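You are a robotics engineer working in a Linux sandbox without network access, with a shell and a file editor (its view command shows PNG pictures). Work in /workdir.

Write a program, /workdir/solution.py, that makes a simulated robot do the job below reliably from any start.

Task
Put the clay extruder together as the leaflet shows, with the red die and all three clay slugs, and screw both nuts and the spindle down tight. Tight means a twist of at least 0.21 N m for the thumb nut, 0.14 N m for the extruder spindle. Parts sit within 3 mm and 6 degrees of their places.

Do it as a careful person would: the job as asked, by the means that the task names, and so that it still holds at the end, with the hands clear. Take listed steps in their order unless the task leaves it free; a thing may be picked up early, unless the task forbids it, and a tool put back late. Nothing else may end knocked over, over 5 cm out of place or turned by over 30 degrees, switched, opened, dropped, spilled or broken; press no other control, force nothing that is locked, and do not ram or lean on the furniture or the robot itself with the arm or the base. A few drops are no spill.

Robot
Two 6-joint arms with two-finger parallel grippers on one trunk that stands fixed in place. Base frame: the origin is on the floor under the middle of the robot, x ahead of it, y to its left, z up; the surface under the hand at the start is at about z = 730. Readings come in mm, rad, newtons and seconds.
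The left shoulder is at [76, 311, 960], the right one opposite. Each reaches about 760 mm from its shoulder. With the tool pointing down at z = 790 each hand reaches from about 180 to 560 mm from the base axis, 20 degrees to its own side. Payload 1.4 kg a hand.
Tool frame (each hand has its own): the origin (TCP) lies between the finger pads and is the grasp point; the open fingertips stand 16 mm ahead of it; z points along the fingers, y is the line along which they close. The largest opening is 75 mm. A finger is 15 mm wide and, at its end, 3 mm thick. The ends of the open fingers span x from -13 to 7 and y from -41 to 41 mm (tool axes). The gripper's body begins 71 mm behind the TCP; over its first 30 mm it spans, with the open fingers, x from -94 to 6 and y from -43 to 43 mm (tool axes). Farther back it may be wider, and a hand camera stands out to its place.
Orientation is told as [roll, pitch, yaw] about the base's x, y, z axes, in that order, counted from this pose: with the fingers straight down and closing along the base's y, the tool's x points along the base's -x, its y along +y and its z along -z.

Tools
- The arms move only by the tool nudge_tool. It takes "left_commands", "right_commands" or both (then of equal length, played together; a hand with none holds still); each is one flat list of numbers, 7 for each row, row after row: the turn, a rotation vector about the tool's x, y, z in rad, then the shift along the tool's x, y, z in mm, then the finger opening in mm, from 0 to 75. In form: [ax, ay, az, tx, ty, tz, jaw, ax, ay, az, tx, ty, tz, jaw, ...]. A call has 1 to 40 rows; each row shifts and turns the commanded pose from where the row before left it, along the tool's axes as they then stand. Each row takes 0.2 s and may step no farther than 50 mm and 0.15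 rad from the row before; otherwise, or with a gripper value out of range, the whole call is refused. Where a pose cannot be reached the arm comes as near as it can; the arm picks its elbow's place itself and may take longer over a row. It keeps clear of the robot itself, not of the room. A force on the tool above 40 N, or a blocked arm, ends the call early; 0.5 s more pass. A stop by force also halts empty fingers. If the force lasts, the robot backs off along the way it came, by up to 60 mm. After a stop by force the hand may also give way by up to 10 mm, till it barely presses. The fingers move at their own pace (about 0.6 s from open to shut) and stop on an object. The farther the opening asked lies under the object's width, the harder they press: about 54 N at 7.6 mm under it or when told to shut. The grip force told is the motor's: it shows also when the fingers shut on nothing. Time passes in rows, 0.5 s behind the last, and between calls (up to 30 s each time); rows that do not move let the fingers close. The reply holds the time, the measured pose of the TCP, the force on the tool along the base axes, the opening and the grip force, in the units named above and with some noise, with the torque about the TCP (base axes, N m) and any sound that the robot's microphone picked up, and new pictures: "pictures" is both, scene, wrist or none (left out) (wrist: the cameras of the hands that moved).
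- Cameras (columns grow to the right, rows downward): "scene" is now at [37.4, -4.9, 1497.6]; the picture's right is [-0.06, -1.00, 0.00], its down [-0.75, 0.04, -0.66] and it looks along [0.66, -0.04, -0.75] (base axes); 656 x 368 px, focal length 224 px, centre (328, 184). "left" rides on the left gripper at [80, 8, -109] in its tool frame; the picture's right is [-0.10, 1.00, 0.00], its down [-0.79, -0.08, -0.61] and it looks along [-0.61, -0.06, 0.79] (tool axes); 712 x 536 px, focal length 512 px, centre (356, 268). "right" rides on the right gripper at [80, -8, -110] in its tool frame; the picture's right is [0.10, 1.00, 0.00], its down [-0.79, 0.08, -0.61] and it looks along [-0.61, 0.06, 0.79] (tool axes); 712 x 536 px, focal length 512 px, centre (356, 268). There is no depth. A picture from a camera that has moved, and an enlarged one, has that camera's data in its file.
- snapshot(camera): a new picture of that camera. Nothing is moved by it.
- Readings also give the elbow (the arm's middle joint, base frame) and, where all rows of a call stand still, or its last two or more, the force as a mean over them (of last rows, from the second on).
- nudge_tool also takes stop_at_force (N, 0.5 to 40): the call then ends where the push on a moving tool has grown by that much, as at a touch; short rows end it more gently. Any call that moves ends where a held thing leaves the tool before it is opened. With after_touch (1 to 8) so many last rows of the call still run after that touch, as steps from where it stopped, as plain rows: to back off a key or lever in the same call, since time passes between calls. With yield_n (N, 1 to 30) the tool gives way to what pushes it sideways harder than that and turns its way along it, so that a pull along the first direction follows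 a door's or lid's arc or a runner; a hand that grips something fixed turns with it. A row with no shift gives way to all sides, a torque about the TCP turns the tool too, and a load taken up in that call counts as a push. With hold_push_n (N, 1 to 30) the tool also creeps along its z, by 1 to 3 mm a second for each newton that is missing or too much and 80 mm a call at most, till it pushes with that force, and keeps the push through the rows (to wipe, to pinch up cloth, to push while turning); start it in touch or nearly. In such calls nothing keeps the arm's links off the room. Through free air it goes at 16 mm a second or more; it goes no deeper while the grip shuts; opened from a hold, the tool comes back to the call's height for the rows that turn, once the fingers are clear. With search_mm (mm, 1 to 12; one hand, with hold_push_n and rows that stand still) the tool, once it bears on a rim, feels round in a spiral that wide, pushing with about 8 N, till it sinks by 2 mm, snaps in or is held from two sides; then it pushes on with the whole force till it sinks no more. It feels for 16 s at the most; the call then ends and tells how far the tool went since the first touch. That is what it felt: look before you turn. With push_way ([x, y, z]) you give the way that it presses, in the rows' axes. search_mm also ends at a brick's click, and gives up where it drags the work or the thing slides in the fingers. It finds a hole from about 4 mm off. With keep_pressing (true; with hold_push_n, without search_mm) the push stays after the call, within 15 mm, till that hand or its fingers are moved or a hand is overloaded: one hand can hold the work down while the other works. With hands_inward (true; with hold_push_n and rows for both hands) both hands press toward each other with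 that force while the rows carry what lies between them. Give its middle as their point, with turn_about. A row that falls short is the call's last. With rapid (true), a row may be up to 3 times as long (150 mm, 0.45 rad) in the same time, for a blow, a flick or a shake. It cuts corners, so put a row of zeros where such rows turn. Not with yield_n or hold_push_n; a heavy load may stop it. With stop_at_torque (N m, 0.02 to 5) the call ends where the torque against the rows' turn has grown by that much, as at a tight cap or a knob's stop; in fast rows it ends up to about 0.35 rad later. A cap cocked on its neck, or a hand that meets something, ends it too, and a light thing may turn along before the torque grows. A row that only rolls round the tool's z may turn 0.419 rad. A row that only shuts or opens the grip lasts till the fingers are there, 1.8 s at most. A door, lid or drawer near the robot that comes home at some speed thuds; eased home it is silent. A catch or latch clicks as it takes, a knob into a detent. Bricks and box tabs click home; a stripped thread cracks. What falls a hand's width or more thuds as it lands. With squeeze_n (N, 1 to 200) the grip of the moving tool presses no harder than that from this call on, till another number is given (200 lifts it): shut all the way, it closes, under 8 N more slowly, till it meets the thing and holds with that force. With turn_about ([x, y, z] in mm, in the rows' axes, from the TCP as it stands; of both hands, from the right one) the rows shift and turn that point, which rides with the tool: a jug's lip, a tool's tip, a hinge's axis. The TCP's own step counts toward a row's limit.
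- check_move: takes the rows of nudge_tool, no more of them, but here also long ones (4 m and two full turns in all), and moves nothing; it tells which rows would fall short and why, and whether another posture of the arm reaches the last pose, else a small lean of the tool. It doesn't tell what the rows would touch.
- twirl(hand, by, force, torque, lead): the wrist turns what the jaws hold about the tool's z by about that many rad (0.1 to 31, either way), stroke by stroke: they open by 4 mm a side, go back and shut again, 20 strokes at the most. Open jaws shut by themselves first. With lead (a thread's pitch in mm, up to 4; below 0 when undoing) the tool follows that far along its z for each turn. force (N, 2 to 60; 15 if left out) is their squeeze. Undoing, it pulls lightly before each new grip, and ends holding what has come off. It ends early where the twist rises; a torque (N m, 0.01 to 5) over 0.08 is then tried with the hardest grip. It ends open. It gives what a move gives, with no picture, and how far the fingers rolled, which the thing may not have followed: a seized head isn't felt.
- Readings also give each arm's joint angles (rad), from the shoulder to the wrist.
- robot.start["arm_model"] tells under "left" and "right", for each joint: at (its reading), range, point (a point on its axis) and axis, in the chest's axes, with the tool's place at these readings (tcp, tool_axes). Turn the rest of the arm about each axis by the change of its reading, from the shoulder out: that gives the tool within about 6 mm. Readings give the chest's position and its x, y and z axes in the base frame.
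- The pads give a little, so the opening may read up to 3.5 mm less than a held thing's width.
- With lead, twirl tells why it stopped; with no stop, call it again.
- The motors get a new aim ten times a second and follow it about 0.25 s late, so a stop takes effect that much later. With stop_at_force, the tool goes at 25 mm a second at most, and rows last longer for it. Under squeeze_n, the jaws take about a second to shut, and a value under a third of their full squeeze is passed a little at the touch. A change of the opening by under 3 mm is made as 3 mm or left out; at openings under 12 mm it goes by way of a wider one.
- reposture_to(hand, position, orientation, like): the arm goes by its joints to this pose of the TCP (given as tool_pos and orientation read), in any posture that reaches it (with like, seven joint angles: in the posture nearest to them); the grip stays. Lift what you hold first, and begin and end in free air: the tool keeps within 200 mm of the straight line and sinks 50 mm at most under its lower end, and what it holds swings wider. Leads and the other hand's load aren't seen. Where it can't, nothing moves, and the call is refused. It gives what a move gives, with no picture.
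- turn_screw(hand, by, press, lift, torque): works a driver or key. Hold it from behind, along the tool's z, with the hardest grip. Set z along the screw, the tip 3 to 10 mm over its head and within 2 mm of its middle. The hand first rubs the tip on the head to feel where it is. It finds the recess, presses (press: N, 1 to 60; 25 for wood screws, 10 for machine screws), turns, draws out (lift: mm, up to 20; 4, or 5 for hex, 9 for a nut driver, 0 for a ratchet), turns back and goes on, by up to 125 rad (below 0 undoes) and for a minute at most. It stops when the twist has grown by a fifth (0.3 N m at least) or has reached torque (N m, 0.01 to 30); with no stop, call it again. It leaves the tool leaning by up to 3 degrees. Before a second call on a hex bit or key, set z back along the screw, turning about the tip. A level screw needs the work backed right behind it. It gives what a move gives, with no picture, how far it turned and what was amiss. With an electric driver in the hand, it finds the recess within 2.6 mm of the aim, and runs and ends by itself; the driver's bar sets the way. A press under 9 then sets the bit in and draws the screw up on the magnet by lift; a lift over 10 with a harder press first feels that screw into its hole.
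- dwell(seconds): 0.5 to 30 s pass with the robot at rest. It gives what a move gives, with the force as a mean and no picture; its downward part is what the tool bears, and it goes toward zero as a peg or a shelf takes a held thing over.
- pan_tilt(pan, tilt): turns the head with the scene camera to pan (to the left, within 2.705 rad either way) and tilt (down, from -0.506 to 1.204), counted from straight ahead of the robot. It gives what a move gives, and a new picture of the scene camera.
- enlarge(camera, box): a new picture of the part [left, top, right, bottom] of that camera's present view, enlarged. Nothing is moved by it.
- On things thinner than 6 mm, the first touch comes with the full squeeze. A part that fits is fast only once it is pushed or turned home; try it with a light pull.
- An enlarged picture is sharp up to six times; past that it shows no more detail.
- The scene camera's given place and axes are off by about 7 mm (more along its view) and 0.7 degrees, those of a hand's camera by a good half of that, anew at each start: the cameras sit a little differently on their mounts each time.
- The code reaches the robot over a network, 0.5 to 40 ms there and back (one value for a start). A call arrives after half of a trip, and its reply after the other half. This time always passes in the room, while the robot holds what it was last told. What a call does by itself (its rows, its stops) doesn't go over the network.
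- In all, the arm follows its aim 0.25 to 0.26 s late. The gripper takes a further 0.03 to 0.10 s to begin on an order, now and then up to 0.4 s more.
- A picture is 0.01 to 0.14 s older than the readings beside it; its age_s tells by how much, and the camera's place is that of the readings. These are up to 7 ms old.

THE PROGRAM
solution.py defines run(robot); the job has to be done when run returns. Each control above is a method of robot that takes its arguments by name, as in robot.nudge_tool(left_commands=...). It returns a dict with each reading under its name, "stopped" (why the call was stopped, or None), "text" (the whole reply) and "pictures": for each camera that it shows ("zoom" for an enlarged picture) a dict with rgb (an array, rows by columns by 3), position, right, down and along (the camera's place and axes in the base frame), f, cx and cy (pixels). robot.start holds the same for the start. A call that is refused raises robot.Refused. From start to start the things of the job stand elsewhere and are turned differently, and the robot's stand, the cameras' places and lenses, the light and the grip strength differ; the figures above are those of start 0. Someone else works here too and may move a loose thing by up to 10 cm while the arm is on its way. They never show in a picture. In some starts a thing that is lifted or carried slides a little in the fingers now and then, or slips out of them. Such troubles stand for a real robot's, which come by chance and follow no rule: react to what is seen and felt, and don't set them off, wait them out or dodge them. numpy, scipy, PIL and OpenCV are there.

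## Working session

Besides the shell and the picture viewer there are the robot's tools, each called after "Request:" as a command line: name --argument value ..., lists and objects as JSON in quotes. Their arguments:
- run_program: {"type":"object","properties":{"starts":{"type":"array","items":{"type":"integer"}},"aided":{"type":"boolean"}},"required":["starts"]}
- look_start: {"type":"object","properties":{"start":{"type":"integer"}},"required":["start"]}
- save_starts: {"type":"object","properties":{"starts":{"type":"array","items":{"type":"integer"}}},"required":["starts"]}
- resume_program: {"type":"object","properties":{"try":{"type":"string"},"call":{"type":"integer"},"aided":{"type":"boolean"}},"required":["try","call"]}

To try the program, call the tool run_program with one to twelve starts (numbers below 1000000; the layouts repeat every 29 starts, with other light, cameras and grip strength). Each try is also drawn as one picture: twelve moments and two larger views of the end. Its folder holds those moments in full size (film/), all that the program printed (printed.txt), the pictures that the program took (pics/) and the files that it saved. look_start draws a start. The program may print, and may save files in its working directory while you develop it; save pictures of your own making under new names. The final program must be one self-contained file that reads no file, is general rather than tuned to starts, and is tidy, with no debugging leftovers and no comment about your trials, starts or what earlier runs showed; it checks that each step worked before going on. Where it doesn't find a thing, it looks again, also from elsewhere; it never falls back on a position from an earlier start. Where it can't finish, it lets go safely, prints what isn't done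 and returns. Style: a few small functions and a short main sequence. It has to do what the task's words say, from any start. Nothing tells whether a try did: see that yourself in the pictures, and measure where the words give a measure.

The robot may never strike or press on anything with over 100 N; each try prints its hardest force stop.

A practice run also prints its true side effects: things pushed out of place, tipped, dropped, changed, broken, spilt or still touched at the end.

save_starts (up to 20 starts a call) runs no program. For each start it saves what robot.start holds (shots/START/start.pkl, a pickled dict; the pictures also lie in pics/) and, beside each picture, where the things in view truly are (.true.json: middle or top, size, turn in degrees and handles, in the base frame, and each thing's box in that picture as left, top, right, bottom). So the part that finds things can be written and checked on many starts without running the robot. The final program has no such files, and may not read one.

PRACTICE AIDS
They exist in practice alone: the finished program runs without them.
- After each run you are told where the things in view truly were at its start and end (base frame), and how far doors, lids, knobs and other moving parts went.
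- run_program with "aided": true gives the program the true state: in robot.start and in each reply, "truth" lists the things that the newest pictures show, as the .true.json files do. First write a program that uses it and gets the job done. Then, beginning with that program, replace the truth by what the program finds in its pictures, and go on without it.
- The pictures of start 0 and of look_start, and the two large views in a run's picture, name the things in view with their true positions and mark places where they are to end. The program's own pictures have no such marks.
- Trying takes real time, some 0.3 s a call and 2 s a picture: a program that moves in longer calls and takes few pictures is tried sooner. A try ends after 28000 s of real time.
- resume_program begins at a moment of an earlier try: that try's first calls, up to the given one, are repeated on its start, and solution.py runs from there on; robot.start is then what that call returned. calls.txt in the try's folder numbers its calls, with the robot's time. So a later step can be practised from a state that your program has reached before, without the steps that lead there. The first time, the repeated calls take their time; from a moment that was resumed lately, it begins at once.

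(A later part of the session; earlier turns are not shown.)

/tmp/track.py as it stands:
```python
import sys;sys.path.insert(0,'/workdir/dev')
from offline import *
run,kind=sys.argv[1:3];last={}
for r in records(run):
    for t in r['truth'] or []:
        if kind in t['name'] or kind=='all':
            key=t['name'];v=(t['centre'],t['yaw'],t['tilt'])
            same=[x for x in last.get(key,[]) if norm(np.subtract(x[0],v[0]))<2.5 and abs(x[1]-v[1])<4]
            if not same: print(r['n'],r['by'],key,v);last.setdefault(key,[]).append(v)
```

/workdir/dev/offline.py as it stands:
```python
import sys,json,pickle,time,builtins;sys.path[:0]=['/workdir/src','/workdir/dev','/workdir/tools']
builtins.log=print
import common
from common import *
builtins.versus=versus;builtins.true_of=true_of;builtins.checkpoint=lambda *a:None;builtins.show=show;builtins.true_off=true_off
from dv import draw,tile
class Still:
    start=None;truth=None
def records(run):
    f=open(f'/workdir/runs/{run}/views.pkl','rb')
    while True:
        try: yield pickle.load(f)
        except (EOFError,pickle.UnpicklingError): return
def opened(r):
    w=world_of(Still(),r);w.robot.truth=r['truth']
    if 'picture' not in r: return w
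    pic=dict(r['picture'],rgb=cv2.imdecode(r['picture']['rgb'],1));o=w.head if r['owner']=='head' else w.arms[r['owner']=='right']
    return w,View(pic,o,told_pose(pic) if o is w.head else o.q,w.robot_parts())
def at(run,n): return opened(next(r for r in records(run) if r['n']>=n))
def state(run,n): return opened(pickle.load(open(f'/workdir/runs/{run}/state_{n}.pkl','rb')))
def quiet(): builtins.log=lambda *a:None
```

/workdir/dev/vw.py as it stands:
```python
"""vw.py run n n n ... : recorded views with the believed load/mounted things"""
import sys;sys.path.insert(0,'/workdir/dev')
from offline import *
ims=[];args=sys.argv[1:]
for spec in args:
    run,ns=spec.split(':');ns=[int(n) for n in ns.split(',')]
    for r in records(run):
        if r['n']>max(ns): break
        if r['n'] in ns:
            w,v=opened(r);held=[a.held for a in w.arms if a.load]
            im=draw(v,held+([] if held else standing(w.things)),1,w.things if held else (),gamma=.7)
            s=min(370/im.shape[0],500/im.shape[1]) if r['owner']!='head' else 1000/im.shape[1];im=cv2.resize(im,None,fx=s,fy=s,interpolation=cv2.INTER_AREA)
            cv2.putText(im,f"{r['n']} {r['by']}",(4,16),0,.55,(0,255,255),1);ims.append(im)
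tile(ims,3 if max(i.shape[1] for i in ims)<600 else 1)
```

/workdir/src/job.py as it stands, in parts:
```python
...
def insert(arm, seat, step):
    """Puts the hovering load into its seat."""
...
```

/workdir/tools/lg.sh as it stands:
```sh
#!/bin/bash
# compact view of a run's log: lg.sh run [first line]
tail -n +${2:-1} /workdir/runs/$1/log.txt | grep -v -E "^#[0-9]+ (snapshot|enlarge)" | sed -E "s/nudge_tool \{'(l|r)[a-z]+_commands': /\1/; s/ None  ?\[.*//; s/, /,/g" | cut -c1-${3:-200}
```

Request:
run_program --starts '[51,57,75,84,61,53,62,63,65,58,59,54]' --aided true

```text
start 51: the program ran to its end; ended at 1418 s after 935 calls; force stops 0; side effects: none; picture: runs/037_start51/film.png
truly, at the start (base frame, mm): extruder stand middle [470.0, -35.0, 834.0], turned -90.0 degrees; extruder die middle [514.0, 345.0, 737.0], turned 115.0 degrees; extruder barrel middle [412.0, 181.0, 784.0], turned -1.0 degrees; clay slug middle [561.0, 67.0, 753.0], turned -175.0 degrees; clay slug middle [474.0, 78.0, 753.0], turned -179.0 degrees; clay slug middle [556.0, 180.0, 753.0], turned -168.0 degrees; extruder piston middle [471.0, -280.0, 753.0], turned 167.0 degrees; extruder yoke middle [544.0, -261.0, 752.0], turned -108.0 degrees; thumb nut middle [364.0, -80.0, 751.0], turned -88.0 degrees; thumb nut middle [552.0, -101.0, 751.0], turned 1.0 degrees; extruder spindle middle [343.0, -333.0, 745.0], turned 148.0 degrees; extruder die middle [394.0, 258.0, 749.0], turned -90.0 degrees; extruder board middle [470.0, -35.0, 753.0], turned -90.0 degrees; extruder die middle [546.0, 258.0, 749.0], turned -90.0 degrees
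truly, at the end (base frame, mm): extruder stand middle [470.0, -35.0, 834.0], turned -90.0 degrees; extruder barrel middle [471.0, -34.0, 841.0], turned -49.0 degrees; clay slug middle [471.0, -33.0, 864.0], turned -175.0 degrees; clay slug middle [471.0, -34.0, 820.0], turned -177.0 degrees; clay slug middle [470.0, -35.0, 842.0], turned 177.0 degrees; extruder piston middle [471.0, -34.0, 886.0], turned -160.0 degrees; extruder yoke middle [470.0, -35.0, 912.0], turned -90.0 degrees; thumb nut middle [470.0, 21.0, 925.0], turned -112.0 degrees; thumb nut middle [470.0, -91.0, 925.0], turned -83.0 degrees; extruder spindle middle [470.0, -35.0, 949.0], turned -149.0 degrees; extruder die middle [394.0, 258.0, 749.0], turned -90.0 degrees; extruder die middle [546.0, 258.0, 749.0], turned -90.0 degrees
58 the die isn't where it was
The extruder is put together and screwed tight.
barrel[-1, 1, 99]/0 slug[-2, 1, 122]/0 slug[-1, 1, 78]/0 slug[0, 0, 100]/0 piston[-1, 1, 144]/0 yoke[0, 0, 170]/0 nut[-56, 0, 183]/0 nut[56, 0, 183]/0 spindle[0, 0, 207]/0

start 57: the program ran to its end; ended at 1456 s after 955 calls; force stops 0; side effects: none; picture: runs/037_start57/film.png
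truly, at the start (base frame, mm): extruder stand middle [470.0, -35.0, 834.0], turned -90.0 degrees; extruder die middle [470.0, 258.0, 749.0], turned -90.0 degrees; extruder barrel middle [487.0, 341.0, 772.0], turned 170.0 degrees; clay slug middle [379.0, 126.0, 753.0], turned -106.0 degrees; clay slug middle [573.0, 93.0, 753.0], turned -80.0 degrees; clay slug middle [547.0, 156.0, 753.0], turned 139.0 degrees; extruder piston middle [348.0, 29.0, 749.0], turned 122.0 degrees; extruder yoke middle [543.0, -271.0, 752.0], turned 130.0 degrees; thumb nut middle [367.0, -55.0, 751.0], turned 45.0 degrees; thumb nut middle [371.0, -277.0, 751.0], turned 136.0 degrees; extruder spindle middle [467.0, -466.0, 745.0], turned 65.0 degrees; extruder die middle [394.0, 258.0, 749.0], turned -90.0 degrees; extruder die middle [546.0, 258.0, 749.0], turned -90.0 degrees
truly, at the end (base frame, mm): extruder stand middle [471.0, -35.0, 834.0], turned -90.0 degrees; extruder die middle [472.0, -35.0, 802.0], turned -120.0 degrees; extruder barrel middle [472.0, -35.0, 841.0], turned -176.0 degrees; clay slug middle [472.0, -34.0, 842.0], turned -115.0 degrees; clay slug middle [472.0, -35.0, 864.0], turned -81.0 degrees; clay slug middle [473.0, -34.0, 820.0], turned 129.0 degrees; extruder piston middle [473.0, -34.0, 886.0], turned 49.0 degrees; extruder yoke middle [472.0, -34.0, 912.0], turned -90.0 degrees; thumb nut middle [471.0, 21.0, 925.0], turned 43.0 degrees; thumb nut middle [471.0, -91.0, 925.0], turned -10.0 degrees; extruder spindle middle [472.0, -34.0, 949.0], turned 153.0 degrees; extruder die middle [394.0, 258.0, 749.0], turned -90.0 degrees; extruder die middle [546.0, 258.0, 749.0], turned -90.0 degrees
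The extruder is put together and screwed tight.
die[0, 1, 60]/0 barrel[0, 1, 99]/0 slug[-1, 1, 100]/0 slug[0, 1, 122]/0 slug[-1, 2, 78]/0 piston[-1, 2, 144]/0 yoke[-1, 1, 170]/0 nut[-56, 0, 183]/0 nut[56, 0, 183]/0 spindle[-1, 1, 207]/0

start 75: the program ran to its end; ended at 1471 s after 978 calls; force stops 0; side effects: none; picture: runs/037_start75/film.png
truly, at the start (base frame, mm): extruder stand middle [520.0, 56.0, 834.0], turned -21.0 degrees; extruder die middle [482.0, 435.0, 737.0], turned -124.0 degrees; extruder barrel middle [419.0, 274.0, 784.0], turned -65.0 degrees; clay slug middle [406.0, 195.0, 753.0], turned -90.0 degrees; clay slug middle [497.0, 191.0, 753.0], turned 164.0 degrees; clay slug middle [563.0, 185.0, 753.0], turned -15.0 degrees; extruder piston middle [410.0, -177.0, 753.0], turned -37.0 degrees; extruder yoke middle [571.0, -71.0, 752.0], turned -166.0 degrees; thumb nut middle [368.0, 136.0, 751.0], turned 97.0 degrees; thumb nut middle [460.0, -102.0, 751.0], turned -52.0 degrees; extruder spindle middle [436.0, -332.0, 745.0], turned -40.0 degrees; extruder die middle [395.0, 356.0, 749.0], turned -90.0 degrees; extruder board middle [471.0, 63.0, 753.0], turned -90.0 degrees; extruder die middle [547.0, 356.0, 749.0], turned -90.0 degrees
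truly, at the end (base frame, mm): extruder stand middle [516.0, 54.0, 834.0], turned -25.0 degrees; extruder barrel middle [516.0, 54.0, 841.0], turned -88.0 degrees; clay slug middle [515.0, 53.0, 820.0], turned 141.0 degrees; clay slug middle [515.0, 54.0, 842.0], turned -24.0 degrees; extruder piston middle [515.0, 53.0, 886.0], turned -27.0 degrees; extruder yoke middle [516.0, 53.0, 912.0], turned 155.0 degrees; thumb nut middle [465.0, 77.0, 925.0], turned 68.0 degrees; thumb nut middle [567.0, 30.0, 925.0], turned -78.0 degrees; extruder spindle middle [516.0, 53.0, 949.0], turned -112.0 degrees; extruder die middle [395.0, 356.0, 749.0], turned -90.0 degrees; extruder die middle [547.0, 356.0, 749.0], turned -90.0 degrees
106 the barrel isn't where it was
The extruder is put together and screwed tight.
die[0, 0, 60]/0 barrel[0, 0, 99]/0 slug[0, -1, 122]/0 slug[0, -1, 78]/0 slug[-1, 0, 100]/0 piston[0, -1, 144]/0 yoke[0, -1, 170]/0 nut[-56, -1, 183]/0 nut[56, 0, 183]/0 spindle[0, -1, 207]/0

start 84: the program ran to its end; ended at 1505 s after 987 calls; force stops 0; side effects: none; picture: runs/037_start84/film.png
truly, at the start (base frame, mm): extruder stand middle [470.0, 65.0, 834.0], turned -90.0 degrees; extruder die middle [470.0, 358.0, 749.0], turned -90.0 degrees; extruder barrel middle [435.0, 276.0, 784.0], turned -90.0 degrees; clay slug middle [616.0, 232.0, 741.0], turned -83.0 degrees; clay slug middle [588.0, 160.0, 749.0], turned -138.0 degrees; clay slug middle [489.0, 191.0, 753.0], turned -115.0 degrees; extruder piston middle [348.0, -44.0, 749.0], turned 56.0 degrees; extruder yoke middle [590.0, -82.0, 750.0], turned 59.0 degrees; thumb nut middle [497.0, -177.0, 751.0], turned -32.0 degrees; thumb nut middle [349.0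, 16.0, 744.0], turned 29.0 degrees; extruder spindle middle [526.0, -250.0, 757.0], turned 8.0 degrees; extruder board middle [470.0, 65.0, 753.0], turned -90.0 degrees; extruder die middle [394.0, 358.0, 749.0], turned -90.0 degrees; extruder die middle [546.0, 358.0, 749.0], turned -90.0 degrees
truly, at the end (base frame, mm): extruder stand middle [472.0, 65.0, 834.0], turned -90.0 degrees; extruder barrel middle [473.0, 64.0, 841.0], turned -140.0 degrees; clay slug middle [472.0, 65.0, 842.0], turned -116.0 degrees; clay slug middle [472.0, 65.0, 864.0], turned -143.0 degrees; clay slug middle [472.0, 65.0, 820.0], turned -135.0 degrees; extruder piston middle [473.0, 64.0, 886.0], turned 122.0 degrees; extruder yoke middle [473.0, 66.0, 912.0], turned 90.0 degrees; thumb nut middle [472.0, 121.0, 925.0], turned -26.0 degrees; thumb nut middle [472.0, 9.0, 925.0], turned -175.0 degrees; extruder spindle middle [473.0, 66.0, 949.0], turned -128.0 degrees; extruder die middle [395.0, 358.0, 749.0], turned -90.0 degrees; extruder die middle [547.0, 358.0, 749.0], turned -90.0 degrees
797 the spindle can't be put there with this grip
The extruder is put together and screwed tight.
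barrel[1, 1, 99]/0 slug[0, 0, 100]/0 slug[0, 0, 122]/0 slug[0, 0, 78]/0 piston[1, 1, 144]/0 yoke[-1, 1, 170]/0 nut[-56, 0, 183]/0 nut[56, 0, 183]/0 spindle[-1, 1, 207]/0

start 61: the program ran to its end; ended at 1485 s after 997 calls; force stops 0; side effects: none; picture: runs/037_start61/film.png
truly, at the start (base frame, mm): extruder stand middle [470.0, 115.0, 834.0], turned -90.0 degrees; extruder die middle [398.0, 325.0, 749.0], turned 63.0 degrees; extruder barrel middle [443.0, 493.0, 772.0], turned 131.0 degrees; clay slug middle [380.0, 242.0, 753.0], turned 59.0 degrees; clay slug middle [461.0, 239.0, 753.0], turned 167.0 degrees; clay slug middle [543.0, 302.0, 753.0], turned 16.0 degrees; extruder piston middle [347.0, -37.0, 748.0], turned -59.0 degrees; extruder yoke middle [571.0, -43.0, 752.0], turned -131.0 degrees; thumb nut middle [381.0, 175.0, 751.0], turned -1.0 degrees; thumb nut middle [368.0, 95.0, 751.0], turned -179.0 degrees; extruder spindle middle [471.0, -161.0, 757.0], turned -20.0 degrees; extruder die middle [394.0, 408.0, 749.0], turned -90.0 degrees; extruder board middle [470.0, 115.0, 753.0], turned -90.0 degrees; extruder die middle [546.0, 408.0, 749.0], turned -90.0 degrees
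truly, at the end (base frame, mm): extruder stand middle [471.0, 115.0, 834.0], turned -90.0 degrees; extruder die middle [472.0, 115.0, 802.0], turned 12.0 degrees; extruder barrel middle [472.0, 115.0, 841.0], turned 100.0 degrees; clay slug middle [473.0, 116.0, 864.0], turned 37.0 degrees; clay slug middle [471.0, 115.0, 820.0], turned 149.0 degrees; clay slug middle [473.0, 115.0, 842.0], turned -3.0 degrees; extruder piston middle [473.0, 115.0, 886.0], turned 28.0 degrees; extruder yoke middle [472.0, 115.0, 912.0], turned -90.0 degrees; thumb nut middle [471.0, 171.0, 925.0], turned 123.0 degrees; thumb nut middle [471.0, 59.0, 925.0], turned 155.0 degrees; extruder spindle middle [472.0, 115.0, 949.0], turned -97.0 degrees; extruder die middle [395.0, 408.0, 749.0], turned -90.0 degrees; extruder die middle [547.0, 408.0, 749.0], turned -90.0 degrees
265 the slug slipped out of the fingers
The extruder is put together and screwed tight.
die[0, 1, 60]/0 barrel[0, 1, 99]/0 slug[-1, 2, 122]/0 slug[0, 0, 78]/0 slug[0, 2, 100]/0 piston[0, 2, 144]/0 yoke[0, 1, 170]/0 nut[-56, 0, 183]/0 nut[56, 0, 183]/0 spindle[0, 1, 207]/0

start 53: the program ran to its end; ended at 1493 s after 1018 calls; force stops 0; side effects: none; picture: runs/037_start53/film.png
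truly, at the start (base frame, mm): extruder stand middle [586.0, 20.0, 834.0], turned 125.0 degrees; extruder die middle [506.0, 399.0, 737.0], turned -107.0 degrees; extruder barrel middle [496.0, 241.0, 784.0], turned 175.0 degrees; clay slug middle [425.0, 187.0, 753.0], turned 65.0 degrees; clay slug middle [535.0, 145.0, 753.0], turned -90.0 degrees; clay slug middle [583.0, 201.0, 753.0], turned -103.0 degrees; extruder piston middle [400.0, -134.0, 749.0], turned -165.0 degrees; extruder yoke middle [591.0, -222.0, 752.0], turned 58.0 degrees; thumb nut middle [458.0, -46.0, 751.0], turned -174.0 degrees; thumb nut middle [398.0, -222.0, 742.0], turned 58.0 degrees; extruder spindle middle [429.0, -331.0, 750.0], turned 11.0 degrees; extruder board middle [520.0, 15.0, 753.0], turned -90.0 degrees; extruder die middle [444.0, 308.0, 749.0], turned -90.0 degrees
truly, at the end (base frame, mm): extruder stand middle [584.0, 23.0, 834.0], turned 125.0 degrees; extruder barrel middle [583.0, 23.0, 841.0], turned 154.0 degrees; clay slug middle [584.0, 23.0, 842.0], turned -157.0 degrees; extruder piston middle [583.0, 23.0, 886.0], turned -100.0 degrees; extruder yoke middle [584.0, 23.0, 912.0], turned -55.0 degrees; thumb nut middle [616.0, -23.0, 925.0], turned 154.0 degrees; thumb nut middle [552.0, 69.0, 925.0], turned 116.0 degrees; extruder spindle middle [584.0, 23.0, 949.0], turned 28.0 degrees; extruder die middle [444.0, 308.0, 749.0], turned -90.0 degrees; extruder die middle [596.0, 309.0, 749.0], turned -90.0 degrees
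207 the slug isn't where it was
The extruder is put together and screwed tight.
barrel[1, 1, 99]/0 slug[2, 0, 122]/0 slug[0, 0, 78]/0 slug[0, 0, 100]/0 piston[1, 1, 144]/0 yoke[0, 0, 170]/0 nut[-56, 0, 183]/0 nut[56, 0, 183]/0 spindle[0, 0, 207]/0

start 62: the program ran to its end; ended at 1378 s after 938 calls; force stops 0; side effects: none; picture: runs/037_start62/film.png
truly, at the start (base frame, mm): extruder stand middle [442.0, 25.0, 834.0], turned 83.0 degrees; extruder die middle [393.0, 225.0, 749.0], turned 106.0 degrees; extruder barrel middle [430.0, 376.0, 772.0], turned 95.0 degrees; clay slug middle [395.0, 149.0, 753.0], turned -177.0 degrees; clay slug middle [593.0, 206.0, 748.0], turned -130.0 degrees; clay slug middle [480.0, 195.0, 753.0], turned 45.0 degrees; extruder piston middle [566.0, 10.0, 753.0], turned -177.0 degrees; extruder yoke middle [589.0, -101.0, 750.0], turned -106.0 degrees; thumb nut middle [348.0, -73.0, 742.0], turned -77.0 degrees; extruder spindle middle [518.0, -326.0, 750.0], turned -43.0 degrees; extruder die middle [394.0, 308.0, 749.0], turned -90.0 degrees; extruder board middle [470.0, 15.0, 753.0], turned -90.0 degrees; extruder die middle [546.0, 308.0, 749.0], turned -90.0 degrees
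truly, at the end (base frame, mm): extruder stand middle [443.0, 25.0, 834.0], turned 83.0 degrees; extruder barrel middle [442.0, 24.0, 841.0], turned 19.0 degrees; clay slug middle [442.0, 24.0, 864.0], turned -170.0 degrees; extruder piston middle [442.0, 24.0, 886.0], turned -53.0 degrees; extruder yoke middle [442.0, 24.0, 912.0], turned -97.0 degrees; thumb nut middle [436.0, -31.0, 925.0], turned -157.0 degrees; thumb nut middle [449.0, 80.0, 925.0], turned -36.0 degrees; extruder spindle middle [442.0, 24.0, 949.0], turned 156.0 degrees; extruder die middle [394.0, 308.0, 749.0], turned -90.0 degrees; extruder die middle [546.0, 308.0, 749.0], turned -90.0 degrees
The extruder is put together and screwed tight.
die[-1, 1, 60]/0 barrel[-1, 1, 99]/0 slug[-2, 2, 100]/0 slug[-1, 1, 122]/0 slug[-2, 1, 78]/0 piston[-1, 1, 144]/0 yoke[-1, 1, 170]/0 nut[-56, 0, 183]/0 nut[55, 1, 183]/0 spindle[-1, 1, 207]/0

start 63: the program ran to its end; ended at 1462 s after 961 calls; force stops 0; side effects: none; picture: runs/037_start63/film.png
truly, at the start (base frame, mm): extruder stand middle [470.0, 15.0, 834.0], turned -90.0 degrees; extruder die middle [469.0, 365.0, 743.0], turned -66.0 degrees; extruder barrel middle [463.0, 225.0, 784.0], turned 63.0 degrees; clay slug middle [627.0, 108.0, 741.0], turned 35.0 degrees; clay slug middle [534.0, 186.0, 753.0], turned -91.0 degrees; clay slug middle [595.0, 179.0, 747.0], turned 131.0 degrees; extruder piston middle [365.0, -70.0, 753.0], turned -58.0 degrees; extruder yoke middle [572.0, -142.0, 752.0], turned -29.0 degrees; thumb nut middle [434.0, -127.0, 751.0], turned 165.0 degrees; thumb nut middle [591.0, -45.0, 744.0], turned -97.0 degrees; extruder spindle middle [478.0, -258.0, 757.0], turned -73.0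 degrees; extruder die middle [394.0, 308.0, 749.0], turned -90.0 degrees; extruder board middle [470.0, 15.0, 753.0], turned -90.0 degrees; extruder die middle [546.0, 308.0, 749.0], turned -90.0 degrees
truly, at the end (base frame, mm): extruder stand middle [472.0, 15.0, 834.0], turned -90.0 degrees; extruder die middle [472.0, 15.0, 802.0], turned -123.0 degrees; extruder barrel middle [472.0, 15.0, 841.0], turned 21.0 degrees; clay slug middle [472.0, 15.0, 864.0], turned 26.0 degrees; clay slug middle [472.0, 14.0, 820.0], turned -105.0 degrees; clay slug middle [472.0, 14.0, 842.0], turned 126.0 degrees; extruder piston middle [472.0, 14.0, 886.0], turned -48.0 degrees; extruder yoke middle [472.0, 15.0, 912.0], turned -90.0 degrees; thumb nut middle [471.0, -41.0, 925.0], turned 146.0 degrees; thumb nut middle [472.0, 71.0, 925.0], turned -99.0 degrees; extruder spindle middle [472.0, 15.0, 949.0], turned -116.0 degrees; extruder die middle [395.0, 308.0, 749.0], turned -90.0 degrees; extruder die middle [547.0, 308.0, 749.0], turned -90.0 degrees
The extruder is put together and screwed tight.
die[0, 0, 60]/0 barrel[0, 0, 99]/0 slug[0, 0, 122]/0 slug[1, 0, 78]/0 slug[1, 0, 100]/0 piston[1, 0, 144]/0 yoke[0, 0, 170]/0 nut[56, -1, 183]/0 nut[-56, 0, 183]/0 spindle[0, 0, 207]/0

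start 65: the program ran to its end; ended at 1483 s after 952 calls; force stops 0; side effects: none; picture: runs/037_start65/film.png
truly, at the start (base frame, mm): extruder stand middle [420.0, 115.0, 834.0], turned -90.0 degrees; extruder die middle [420.0, 408.0, 749.0], turned -90.0 degrees; extruder barrel middle [385.0, 326.0, 784.0], turned -90.0 degrees; clay slug middle [500.0, 344.0, 753.0], turned 153.0 degrees; clay slug middle [526.0, 210.0, 753.0], turned -12.0 degrees; clay slug middle [422.0, 242.0, 753.0], turned -27.0 degrees; extruder piston middle [539.0, 111.0, 750.0], turned -3.0 degrees; extruder yoke middle [526.0, -85.0, 752.0], turned -41.0 degrees; thumb nut middle [422.0, -20.0, 751.0], turned 90.0 degrees; thumb nut middle [299.0, -77.0, 744.0], turned -69.0 degrees; extruder spindle middle [440.0, -263.0, 745.0], turned -66.0 degrees; extruder die middle [344.0, 408.0, 749.0], turned -90.0 degrees; extruder board middle [420.0, 115.0, 753.0], turned -90.0 degrees; extruder die middle [496.0, 408.0, 749.0], turned -90.0 degrees
truly, at the end (base frame, mm): extruder stand middle [420.0, 115.0, 834.0], turned -90.0 degrees; extruder die middle [420.0, 115.0, 802.0], turned -63.0 degrees; extruder barrel middle [421.0, 114.0, 841.0], turned -39.0 degrees; clay slug middle [421.0, 114.0, 820.0], turned 122.0 degrees; extruder piston middle [420.0, 114.0, 886.0], turned 48.0 degrees; extruder yoke middle [419.0, 116.0, 912.0], turned -90.0 degrees; thumb nut middle [420.0, 59.0, 925.0], turned 41.0 degrees; thumb nut middle [420.0, 171.0, 925.0], turned 116.0 degrees; extruder spindle middle [419.0, 116.0, 949.0], turned 153.0 degrees; extruder die middle [344.0, 408.0, 749.0], turned -90.0 degrees; extruder die middle [496.0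, 408.0, 749.0], turned -90.0 degrees; blue t-shirt middle [628.0, -475.0, 762.0], its own corners (two of the hem, then the upper outer ends) [[549.0, -480.0, 731.0], [621.0, -472.0, 731.0], [677.0, -574.0, 731.0], [573.0, -399.0, 731.0]], the middle of its top edge [712.0, -498.0, 735.0], 20% lying open; extruder board middle [420.0, 115.0, 753.0], turned -90.0 degrees
The extruder is put together and screwed tight.
die[0, 0, 60]/0 barrel[1, 1, 99]/0 slug[1, 1, 78]/0 slug[0, 2, 100]/0 slug[1, 1, 122]/0 piston[1, 0, 144]/0 yoke[-1, -1, 170]/0 nut[56, 0, 183]/0 nut[-56, 0, 183]/0 spindle[-1, -1, 207]/0

start 58: the program ran to its end; ended at 561 s after 384 calls; force stops 0; side effects: none; picture: runs/037_start58/film.png
truly, at the start (base frame, mm): extruder stand middle [470.0, 65.0, 834.0], turned -90.0 degrees; extruder die middle [495.0, 441.0, 737.0], turned -55.0 degrees; extruder barrel middle [414.0, 272.0, 784.0], turned -76.0 degrees; clay slug middle [437.0, 181.0, 753.0], turned 84.0 degrees; clay slug middle [559.0, 174.0, 753.0], turned -71.0 degrees; clay slug middle [487.0, 249.0, 753.0], turned -36.0 degrees; extruder piston middle [346.0, -147.0, 748.0], turned -51.0 degrees; extruder yoke middle [561.0, -13.0, 752.0], turned 90.0 degrees; thumb nut middle [439.0, -51.0, 751.0], turned -133.0 degrees; thumb nut middle [473.0, -139.0, 751.0], turned -46.0 degrees; extruder spindle middle [402.0, -273.0, 750.0], turned 97.0 degrees; extruder die middle [394.0, 358.0, 749.0], turned -90.0 degrees; extruder board middle [470.0, 65.0, 753.0], turned -90.0 degrees; extruder die middle [546.0, 358.0, 749.0], turned -90.0 degrees
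truly, at the end (base frame, mm): extruder stand middle [470.0, 65.0, 834.0], turned -90.0 degrees; extruder barrel middle [470.0, 65.0, 841.0], turned -25.0 degrees; clay slug middle [471.0, 65.0, 842.0], turned 72.0 degrees; clay slug middle [470.0, 65.0, 864.0], turned -79.0 degrees; extruder piston middle [346.0, -147.0, 748.0], turned -51.0 degrees; extruder yoke middle [561.0, -13.0, 752.0], turned 90.0 degrees; thumb nut middle [439.0, -51.0, 751.0], turned -133.0 degrees; thumb nut middle [473.0, -139.0, 751.0], turned -46.0 degrees; extruder spindle middle [404.0, -273.0, 750.0], turned 41.0 degrees; extruder die middle [394.0, 358.0, 749.0], turned -90.0 degrees; extruder die middle [546.0, 358.0, 749.0], turned -90.0 degrees
303 the piston isn't where it was
316 the piston isn't where it was
328 the piston isn't where it was
339 the piston isn't where it was
350 the piston isn't where it was
361 the piston isn't where it was
372 the piston isn't where it was
383 the piston isn't where it was
Not done: piston, yoke, first nut, second nut, spindle (the piston isn't where it was).
barrel[0, 0, 99]/0 slug[0, 1, 100]/0 slug[0, 0, 122]/0 slug[1, 1, 78]/0

start 59: the program ran to its end; ended at 1047 s after 766 calls; force stops 0; side effects: none; picture: runs/037_start59/film.png
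truly, at the start (base frame, mm): extruder stand middle [566.0, 74.0, 834.0], turned -35.0 degrees; extruder die middle [543.0, 448.0, 737.0], turned -25.0 degrees; extruder barrel middle [445.0, 279.0, 784.0], turned -142.0 degrees; clay slug middle [455.0, 197.0, 753.0], turned -90.0 degrees; clay slug middle [535.0, 195.0, 753.0], turned -90.0 degrees; clay slug middle [528.0, 269.0, 753.0], turned -108.0 degrees; extruder piston middle [397.0, -98.0, 748.0], turned 32.0 degrees; extruder yoke middle [523.0, -107.0, 752.0], turned 152.0 degrees; thumb nut middle [399.0, 2.0, 744.0], turned 96.0 degrees; thumb nut middle [421.0, 116.0, 751.0], turned 148.0 degrees; extruder spindle middle [481.0, -284.0, 750.0], turned 153.0 degrees; extruder die middle [444.0, 358.0, 749.0], turned -90.0 degrees; extruder board middle [520.0, 65.0, 753.0], turned -90.0 degrees
truly, at the end (base frame, mm): extruder stand middle [566.0, 74.0, 834.0], turned -35.0 degrees; extruder barrel middle [567.0, 74.0, 841.0], turned -164.0 degrees; clay slug middle [568.0, 74.0, 864.0], turned -109.0 degrees; extruder piston middle [567.0, 74.0, 886.0], turned 84.0 degrees; extruder yoke middle [566.0, 73.0, 912.0], turned 145.0 degrees; thumb nut middle [588.0, -122.0, 751.0], turned 22.0 degrees; thumb nut middle [521.0, 106.0, 925.0], turned 127.0 degrees; extruder spindle middle [482.0, -282.0, 750.0], turned 91.0 degrees; extruder die middle [444.0, 358.0, 749.0], turned -90.0 degrees; extruder die middle [596.0, 358.0, 749.0], turned -90.0 degrees
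615 the nut slipped out of the fingers
637 no hand can take the nut
659 no hand can take the nut
681 no hand can take the nut
702 no hand can take the nut
723 no hand can take the nut
744 no hand can take the nut
765 no hand can take the nut
Not done: second nut, spindle (no hand can take the nut).
barrel[1, 1, 99]/0 slug[1, 2, 100]/0 slug[2, 1, 122]/0 slug[1, 1, 78]/0 piston[1, 1, 144]/0 yoke[1, -1, 170]/0 nut[-55, 0, 183]/0

start 54: the program ran to its end; ended at 1472 s after 1010 calls; force stops 0; side effects: none; picture: runs/037_start54/film.png
truly, at the start (base frame, mm): extruder stand middle [538.0, 2.0, 834.0], turned -26.0 degrees; extruder die middle [468.0, 356.0, 745.0], turned -51.0 degrees; extruder barrel middle [373.0, 222.0, 784.0], turned 13.0 degrees; clay slug middle [607.0, 178.0, 741.0], turned 138.0 degrees; clay slug middle [504.0, 158.0, 753.0], turned 30.0 degrees; clay slug middle [520.0, 220.0, 753.0], turned -90.0 degrees; extruder piston middle [405.0, -51.0, 753.0], turned 82.0 degrees; extruder yoke middle [579.0, -207.0, 752.0], turned -28.0 degrees; thumb nut middle [371.0, -184.0, 751.0], turned 79.0 degrees; thumb nut middle [348.0, -67.0, 742.0], turned -94.0 degrees; extruder spindle middle [571.0, -377.0, 745.0], turned 139.0 degrees; extruder die middle [394.0, 308.0, 749.0], turned -90.0 degrees; extruder board middle [470.0, 15.0, 753.0], turned -90.0 degrees; extruder die middle [546.0, 308.0, 749.0], turned -90.0 degrees
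truly, at the end (base frame, mm): extruder stand middle [537.0, -3.0, 834.0], turned -29.0 degrees; extruder barrel middle [538.0, -3.0, 841.0], turned -16.0 degrees; clay slug middle [539.0, -3.0, 864.0], turned 120.0 degrees; extruder piston middle [539.0, -3.0, 886.0], turned 73.0 degrees; extruder yoke middle [538.0, -4.0, 912.0], turned -29.0 degrees; thumb nut middle [488.0, 24.0, 925.0], turned 94.0 degrees; thumb nut middle [586.0, -30.0, 925.0], turned -53.0 degrees; extruder spindle middle [538.0, -4.0, 949.0], turned -146.0 degrees; extruder die middle [394.0, 307.0, 749.0], turned -90.0 degrees; extruder die middle [546.0, 307.0, 749.0], turned -90.0 degrees
The extruder is put together and screwed tight.
barrel[1, 0, 99]/0 slug[2, 1, 122]/0 slug[1, 0, 78]/0 slug[0, 1, 100]/0 piston[2, 1, 144]/0 yoke[1, 0, 170]/0 nut[-56, 0, 183]/0 nut[56, 0, 183]/0 spindle[1, 0, 207]/0
```

```bash
cd /workdir; n=$(grep -n "CHECKPOINT piston" runs/037_start58/log.txt | cut -d: -f1); tools/lg.sh 037_start58 $n 230 | grep -v -E "follow (holder|green|yellow|leaflet|board|stand|nut|yoke|spindle)" | head -50; OMP_NUM_THREADS=1 python dev/vw.py 037_start58:303,316,328,339,350,361
```

```text
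CHECKPOINT piston 290 135
#291 l24} t=379.5 [269.3,429.1,1000.2] F[-0.5,-0.5,-0.7] M[-0.01,-0.02,-0.02] o=42.9 g=0.1
#292 r17} t=383.5 [279.8,-425.6,996.3] F[0.4,-0.4,-0.8] M[-0.01,0.02,0.0] o=74.9 g=0.1
  follow piston 1.0 0.43 [-0.07 -0.01]
FETCH piston [ 339.2 -150.8  748.1] tilt 25 TRUE d[-6.8 -3.8  0.1] tilt 26 left 0.93 120.0 pitch 55 roll 0 False
#300 l1} t=387.8 [268.4,428.9,1000.1] F[0.8,-0.6,0.3] M[0.01,-0.02,0.0] o=36.1 g=0.0
#301 l33} t=395.1 [330.2,-46.7,836.7] F[-0.4,-0.5,0.6] M[0.02,0.0,0.02] o=36.1 g=0.0
#302 l7} t=397.1 [336.8,-101.4,798.7] F[-1.5,0.6,1.0] M[0.01,0.02,-0.02] o=36.1 g=0.2
  close piston 0.29,0.63,25 0.29,0.63,25 0.11,0.44,25 0.13,0.47,30 0.29,0.63,25 -0.16,0.22,67 0.02,0.35,32 -0.08,0.32,149 0.29,0.63,25 -0.06,0.24,2
TROUBLE the piston isn't where it was
#304 l10,'stop_at_force': 30} t=402.0 [366.2,-111.7,822.6] F[-0.2,0.0,-0.2] M[0.0,-0.03,0.03] o=36.1 g=0.1
#305 l27} t=408.3 [270.1,431.3,995.0] F[1.2,0.0,0.7] M[-0.02,0.01,0.03] o=36.1 g=0.1
  seed piston [ 328. -140.  758.] 0.42 [ 339.35 -150.8   747.79] 24
FETCH piston [ 339.4 -150.8  747.8] tilt 24 TRUE d[-6.6 -3.8 -0.2] tilt 26 left 0.93 55.0 pitch 60 roll 0 False
#313 l1} t=413.4 [270.0,431.2,994.9] F[0.3,0.1,0.4] M[0.02,0.02,0.0] o=36.1 g=0.1
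#314 l40} t=422.3 [336.2,-181.2,963.3] F[-0.9,1.3,-0.1] M[0.01,0.04,0.03] o=36.1 g=0.1
#315 l8} t=424.4 [344.0,-100.4,796.1] F[0.0,0.0,0.0] M[-0.03,0.02,0.05] o=36.1 g=0.1
  close piston 0.19,0.52,25 0.13,0.46,26 0.18,0.52,27 -0.06,0.28,29 0.01,0.34,36 -0.08,0.24,70 0.00,0.32,24 -0.12,0.22,65 0.17,0.51,27 -0.08,0.23,14
TROUBLE the piston isn't where it was
#317 l27} t=432.4 [272.7,431.2,996.8] F[-0.4,-0.2,0.0] M[0.01,-0.03,0.03] o=36.1 g=0.1
  seed piston [ 328. -140.  758.] 0.42 [ 339.33 -150.89  747.8 ] 24
FETCH piston [ 339.3 -150.9  747.8] tilt 24 TRUE d[-6.7 -3.9 -0.2] tilt 26 left 0.93 55.0 pitch 55 roll 0 False
#325 l1} t=437.3 [272.8,431.2,996.9] F[-0.2,-0.1,-1.1] M[0.0,0.0,0.01] o=36.1 g=0.0
#326 l40} t=445.9 [354.0,-81.1,848.5] F[1.2,-0.5,-0.1] M[0.01,0.01,-0.05] o=36.1 g=0.0
#327 l3} t=447.0 [340.9,-99.3,795.4] F[-1.4,1.4,1.4] M[0.02,-0.05,0.01] o=36.1 g=0.0
  close piston 0.23,0.57,25 0.23,0.57,25 0.10,0.43,25 0.01,0.33,29 -0.21,0.38,32 0.13,0.47,29 0.24,0.57,25 -0.20,0.25,71 -0.09,0.25,90 0.09,0.42,24
TROUBLE the piston isn't where it was
#329 l29} t=455.8 [272.5,425.2,999.0] F[-0.4,-0.7,0.0] M[0.02,0.0,-0.03] o=36.1 g=0.1
  seed piston [ 328. -140.  758.] 0.42 [ 339.35 -150.8   747.79] 24
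FETCH piston [ 339.3 -150.8  747.8] tilt 24 TRUE d[-6.7 -3.8 -0.2] tilt 26 left 0.93 55.0 pitch 60 roll 0 False
#337 l1} t=460.8 [272.7,425.2,999.0] F[-0.4,-0.3,-0.5] M[0.0,-0.04,-0.03] o=36.1 g=0.0
#338 l26} t=466.9 [346.6,-97.7,794.8] F[0.2,0.3,-0.3] M[0.02,-0.01,0.05] o=36.1 g=0.1
  close piston 0.16,0.49,27 0.16,0.49,26 0.16,0.49,27 0.03,0.35,31 -0.07,0.25,66 0.04,0.36,24 0.03,0.36,35 -0.11,0.28,115 0.17,0.51,27 -0.10,0.24,10
TROUBLE the piston isn't where it was
#340 l29} t=475.1 [271.5,430.6,996.9] F[-0.9,-1.1,-0.9] M[-0.02,0.01,0.01] o=36.1 g=0.0
  seed piston [ 328. -140.  758.] 0.41 [ 339.45 -150.86  747.79] 24
FETCH piston [ 339.5 -150.9  747.8] tilt 24 TRUE d[-6.5 -3.9 -0.2] tilt 26 left 0.93 55.0 pitch 60 roll 0 False
#348 l1} t=480.9 [271.6,430.6,996.9] F[0.8,-0.5,-0.4] M[-0.01,-0.01,0.02] o=36.1 g=0.2
#349 l30} t=487.6 [349.0,-100.3,798.1] F[0.7,-0.1,0.0] M[0.01,-0.01,0.01] o=36.1 g=0.1
  close piston 0.19,0.52,27 0.16,0.49,27 0.18,0.51,27 -0.01,0.32,28 0.09,0.43,32 0.19,0.53,27 0.05,0.36,24 -0.08,0.24,67 -0.10,0.24,94 -0.05,0.26,12
TROUBLE the piston isn't where it was
#351 l29} t=496.7 [270.5,428.8,998.2] F[0.8,-0.4,-0.8] M[0.03,-0.03,0.01] o=36.1 g=0.0
  seed piston [ 328. -140.  758.] 0.41 [ 339.45 -150.86  747.79] 24
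FETCH piston [ 339.5 -150.9  747.8] tilt 24 TRUE d[-6.5 -3.9 -0.2] tilt 26 left 0.93 55.0 pitch 60 roll 0 False
#359 l1} t=502.4 [270.6,428.8,998.4] F[-0.1,1.1,0.8] M[-0.01,-0.01,0.03] o=36.1 g=0.0
#360 l32} t=509.7 [348.4,-98.1,795.0] F[0.2,-0.2,1.2] M[-0.02,-0.01,0.03] o=36.1 g=0.1
  close piston 0.20,0.54,27 0.17,0.50,26 0.18,0.52,27 -0.01,0.31,32 -0.09,0.24,69 0.10,0.44,32 0.18,0.52,27 0.02,0.34,24 -0.10,0.30,112 0.18,0.52,27
TROUBLE the piston isn't where it was
#362 l32} t=519.2 [271.8,429.7,994.7] F[-2.2,-0.2,-0.7] M[0.0,0.01,0.03] o=36.1 g=0.1
  seed piston [ 332. -140.  758.] 0.42 [ 339.46 -150.77  747.79] 24
```

View /tmp/m.png

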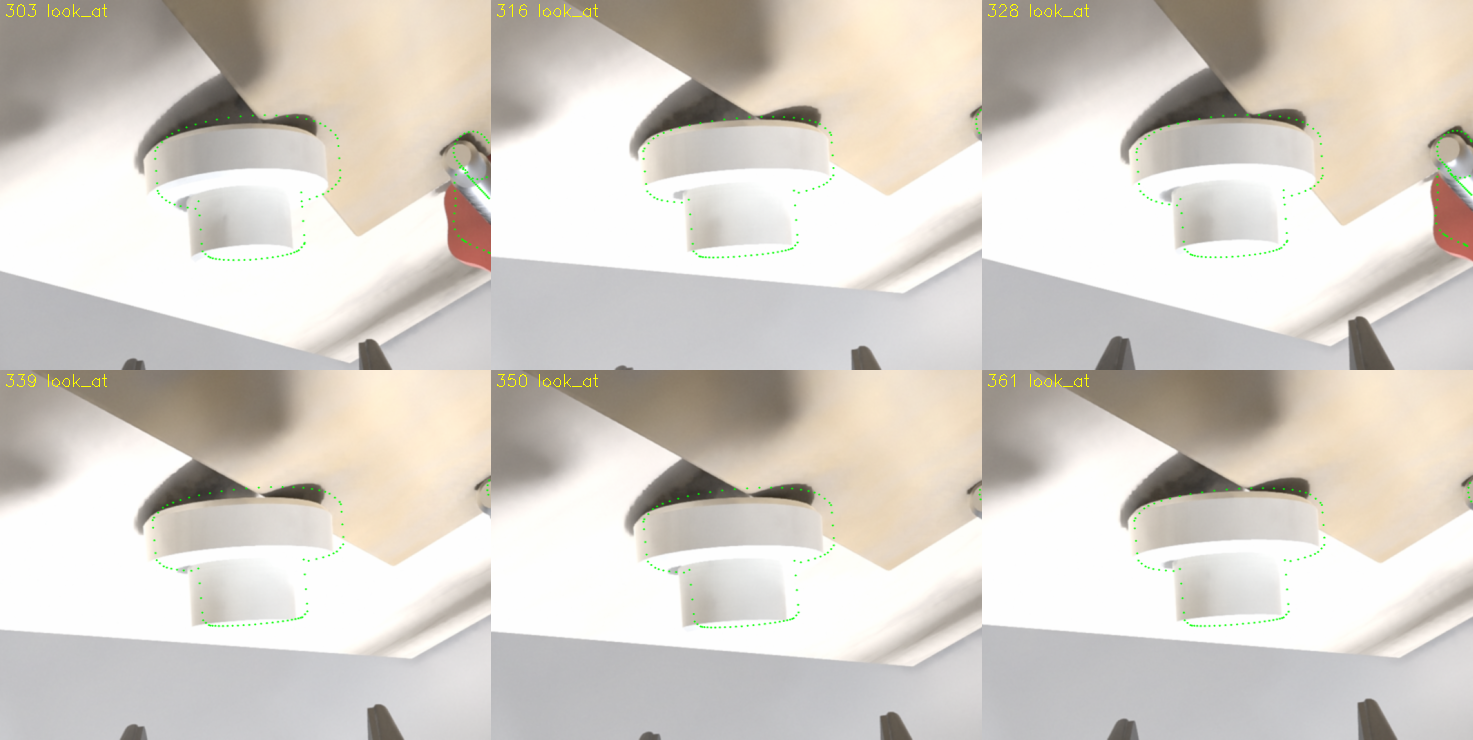

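```bash
cd /workdir; n=$(grep -n "CHECKPOINT second nut" runs/037_start59/log.txt | cut -d: -f1); tools/lg.sh 037_start59 $n 230 | grep -v -E "follow (holder|green|yellow|leaflet|board|stand|yoke|spindle)" | head -60; OMP_NUM_THREADS=1 python /tmp/track.py 037_start59 nut | tail -5; OMP_NUM_THREADS=1 python dev/vw.py 037_start59:$(OMP_NUM_THREADS=1 python - <<'E'
import sys;sys.path.insert(0,'/workdir/dev')
from offline import *
print(','.join([str(r['n']) for r in records('037_start59') if 615<r['n']<640][:2]))
E
)
```

```text
CHECKPOINT second nut 578 204
#579 l19} t=809.7 [265.2,425.5,997.7] F[-1.4,0.0,-0.2] M[0.02,-0.01,-0.01] o=41.6 g=0.0
#580 r25} t=815.3 [274.0,-422.6,994.7] F[1.1,-1.3,1.6] M[-0.03,0.05,-0.05] o=74.4 g=0.0
  follow nut 0.75 0.44 [-0.25 -0.18]
FETCH nut [399.3  -3.3 742. ] tilt 21 TRUE d[ 0.3 -5.3 -2. ] tilt 47 left 0.85 55.0 pitch 50 roll 0 False
#588 l1} t=820.2 [265.4,425.6,997.9] F[0.7,0.0,0.0] M[-0.02,-0.02,-0.04] o=41.6 g=0.0
#589 l21} t=825.0 [377.6,53.7,784.9] F[-0.2,-0.3,0.4] M[0.03,0.0,0.04] o=41.6 g=0.0
  close nut 0.50,0.85,47 0.51,0.86,47 0.37,0.73,59 0.31,0.72,122 0.21,0.68,95 0.19,0.64,71 0.36,0.72,58 0.50,0.86,47 0.16,0.56,90 0.12,0.63,1
  seen nut [400.9  -1.6 743.6] tilt 47 TRUE d[ 1.9 -3.6 -0.4] tilt 47 shift [1.58 1.65 1.59] [ 6.6  26.17] moved []
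FETCH nut [400.9  -1.6 743.6] tilt 47 TRUE d[ 1.9 -3.6 -0.4] tilt 47 right 0.69 55.0 pitch 55 roll 0 False
#598 l21} t=836.5 [265.3,424.8,997.3] F[0.6,-0.3,0.3] M[-0.01,0.06,-0.01] o=41.6 g=0.1
#599 r1} t=838.0 [274.1,-422.2,994.5] F[0.6,0.8,0.1] M[0.0,0.01,-0.05] o=42.4 g=0.0
#600 r28} t=844.1 [394.0,-30.5,807.0] F[-0.5,0.4,0.7] M[-0.02,0.01,-0.01] o=42.4 g=0.0
  close nut 0.46,0.81,46 0.47,0.82,46 0.46,0.81,46 0.28,0.63,40 0.46,0.81,46 0.30,0.65,41 0.12,0.49,72 0.12,0.46,88 0.17,0.50,14 0.14,0.47,13
  seen nut [398.7  -5.8 745. ] tilt 46 TRUE d[-0.3 -7.8  1. ] tilt 47 shift [-2.18 -4.2   1.37] [4.79 1.23] moved []
#609 r4} t=848.8 [393.4,-10.9,771.7] F[-0.6,-0.2,1.7] M[0.03,0.03,0.03] o=42.4 g=0.0
#610 r4} t=850.1 [392.7,-1.9,762.7] F[-0.8,-0.7,0.3] M[0.0,0.03,-0.01] o=42.4 g=0.0
#611 r1} t=850.8 [393.1,-2.7,762.5] F[-0.4,-0.6,0.8] M[0.02,0.0,-0.02] o=42.4 g=0.0
  miss [ 0.26 -0.48 -0.06]
#612 r1,'squeeze_n': 30} t=852.6 [393.2,-3.6,762.4] F[-0.1,-0.5,-0.4] M[0.03,0.0,0.02] o=28.8 g=26.2
#613 r6} t=854.3 [393.0,-3.7,791.4] F[-0.3,0.6,-1.4] M[0.04,-0.01,0.04] o=28.8 g=26.3
  load 0.76 [ 0.53 -0.21 -1.39  0.21  0.41 -0.3 ]
  held nut [399.7  -5.2 775.7] tilt 47 TRUE d[ 0.7 -8.2  2.7] tilt 49
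CHECKPOINT taken 614 220
#615 r22} t=859.8 [486.6,31.3,1051.4] F[-2.3,-1.4,-0.4] M[0.05,-0.05,-0.02] o=3.2 g=0.0 stopped in row 17 (right hand): the held thing left the tool; the commanded pose is now the measured one heard: thud | stopped in row 17 (righ
TROUBLE the nut slipped out of the fingers
#616 r1} t=860.7 [486.5,31.2,1051.4] F[0.2,0.8,0.3] M[0.0,-0.03,0.02] o=11.2 g=0.1
#617 r25} t=866.3 [274.9,-422.2,996.5] F[1.5,-1.1,1.4] M[0.04,0.02,-0.02] o=11.2 g=0.0
  seed nut [ 580. -124.  758.] 0.5 [ 588.57 -130.04  751.38] 180
#625 r1} t=870.6 [274.9,-422.2,997.1] F[0.1,0.6,-0.8] M[0.01,0.02,0.01] o=74.8 g=0.1
#626 r21} t=875.3 [552.4,-94.2,823.3] F[-1.3,-1.4,-0.3] M[0.04,0.01,0.03] o=74.8 g=0.1
  close nut 0.41,0.77,179 0.44,0.82,0 0.41,0.78,179 0.44,0.82,1 0.24,0.62,49 0.45,0.83,1 0.21,0.60,49 0.25,0.66,65 0.24,0.63,30
  inspected nut [ 585.5 -131.7  752.4] tilt 1 TRUE d[-2.5 -9.7  1.4] tilt 180
FETCH nut [ 585.5 -131.7  752.4] tilt 1 TRUE d[-2.5 -9.7  1.4] tilt 180 right 1.01 55.0 pitch 55 roll 0 False
#628 r1} t=879.5 [551.2,-95.1,821.3] F[-3.0,-0.7,-0.4] M[0.03,0.01,0.01] o=41.6 g=0.0
#629 r10} t=882.1 [536.7,-140.5,796.3] F[1.1,-0.4,-1.2] M[0.0,0.01,0.0] o=41.6 g=0.1
  close nut 0.34,0.69,5 0.41,0.81,179 0.30,0.62,1 0.28,0.63,10 0.27,0.61,12 0.32,0.68,5 0.33,0.68,5 0.35,0.70,5 0.19,0.54,31
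  seen nut [ 584.2 -131.8  754.7] tilt 179 TRUE d[-3.8 -9.8  3.7] tilt 180 shift [-1.38 -0.06  2.34] [ 21.08 178.49] moved []
  relay 0.0 0.0
TROUBLE no hand can take the nut
#638 r19} t=890.2 [276.3,-423.5,995.6] F[1.5,-0.5,-0.3] M[0.01,0.04,0.01] o=41.6 g=0.0
  follow nut 1.1 0.6 [1.91 2.29]
#646 r1} t=892.9 [275.8,-423.2,995.1] F[0.4,0.0,1.5] M[-0.01,0.04,0.01] o=74.8 g=0.0
#647 r20} t=897.5 [549.6,-128.7,824.0] F[1.9,1.1,-0.9] M[-0.03,0.04,-0.02] o=74.8 g=0.1
  close nut 0.41,0.77,179 0.39,0.76,3 0.41,0.79,1 0.40,0.76,178 0.27,0.66,51 0.12,0.50,75 0.28,0.66,47 0.24,0.62,48 0.20,0.56,30
  inspected nut [ 587.  -133.1  751.3] tilt 1 TRUE d[ -1.  -11.1   0.3] tilt 180
FETCH nut [ 587.  -133.1  751.3] tilt 1 TRUE d[ -1.  -11.1   0.3] tilt 180 left 0.94 55.0 pitch 55 roll 0 False
#649 r20} t=904.4 [275.6,-424.6,995.6] F[1.8,-0.4,0.2] M[-0.01,0.01,0.02] o=74.8 g=0.1
#650 l1} t=905.1 [265.4,425.1,997.5] F[0.4,0.0,0.0] M[0.02,-0.02,-0.02] o=41.6 g=0.2
#651 l37} t=913.6 [554.1,-83.1,790.3] F[-0.6,0.3,0.0] M[0.0,-0.01,0.0] o=41.6 g=0.1
  close nut 0.40,0.79,8 0.48,0.88,179 0.32,0.68,14 0.22,0.66,142 0.37,0.75,8 0.32,0.68,12 0.33,0.69,31 0.26,0.72,47 0.32,0.68,8
  seen nut [ 588.8 -129.2  753.5] tilt 179 TRUE d[  67.8 -235.2 -171.5] tilt 0 shift [1.77 3.92 2.2 ] [ 21.33 178.75] moved []
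  relay 0.0 0.0
TROUBLE no hand can take the nut
#660 l36} t=925.0 [265.8,423.3,1000.2] F[0.6,0.5,0.3] M[0.01,0.02,0.0] o=41.6 g=0.0
  follow nut 1.1 0.6 [-1.74 -0.39]
#668 r1} t=927.7 [275.3,-424.5,995.5] F[0.9,-0.6,-0.2] M[-0.02,0.01,0.01] o=74.8 g=0.0
#669 r19} t=932.0 [546.2,-136.1,827.7] F[-0.7,-1.0,-1.3] M[-0.02,0.01,0.0] o=74.8 g=0.0
  close nut 0.40,0.76,179 0.41,0.79,3 0.38,0.74,179 0.39,0.77,1 0.28,0.67,48 0.24,0.65,73 0.26,0.65,48 0.25,0.65,32 0.28,0.67,47
  inspected nut [ 588.  -132.4  750.1] tilt 3 TRUE d[ -0.  -10.4  -0.9] tilt 180
563 error_here thumb nut ([521.0, 106.0, 925.0], 141.0, 0)
569 error_here thumb nut ([521.0, 106.0, 925.0], 131.0, 0)
576 sight_part thumb nut ([521.0, 106.0, 925.0], 127.0, 0)
614 grasp thumb nut ([399.0, 3.0, 773.0], 97.0, 49)
624 update thumb nut ([588.0, -122.0, 751.0], 22.0, 180)
```

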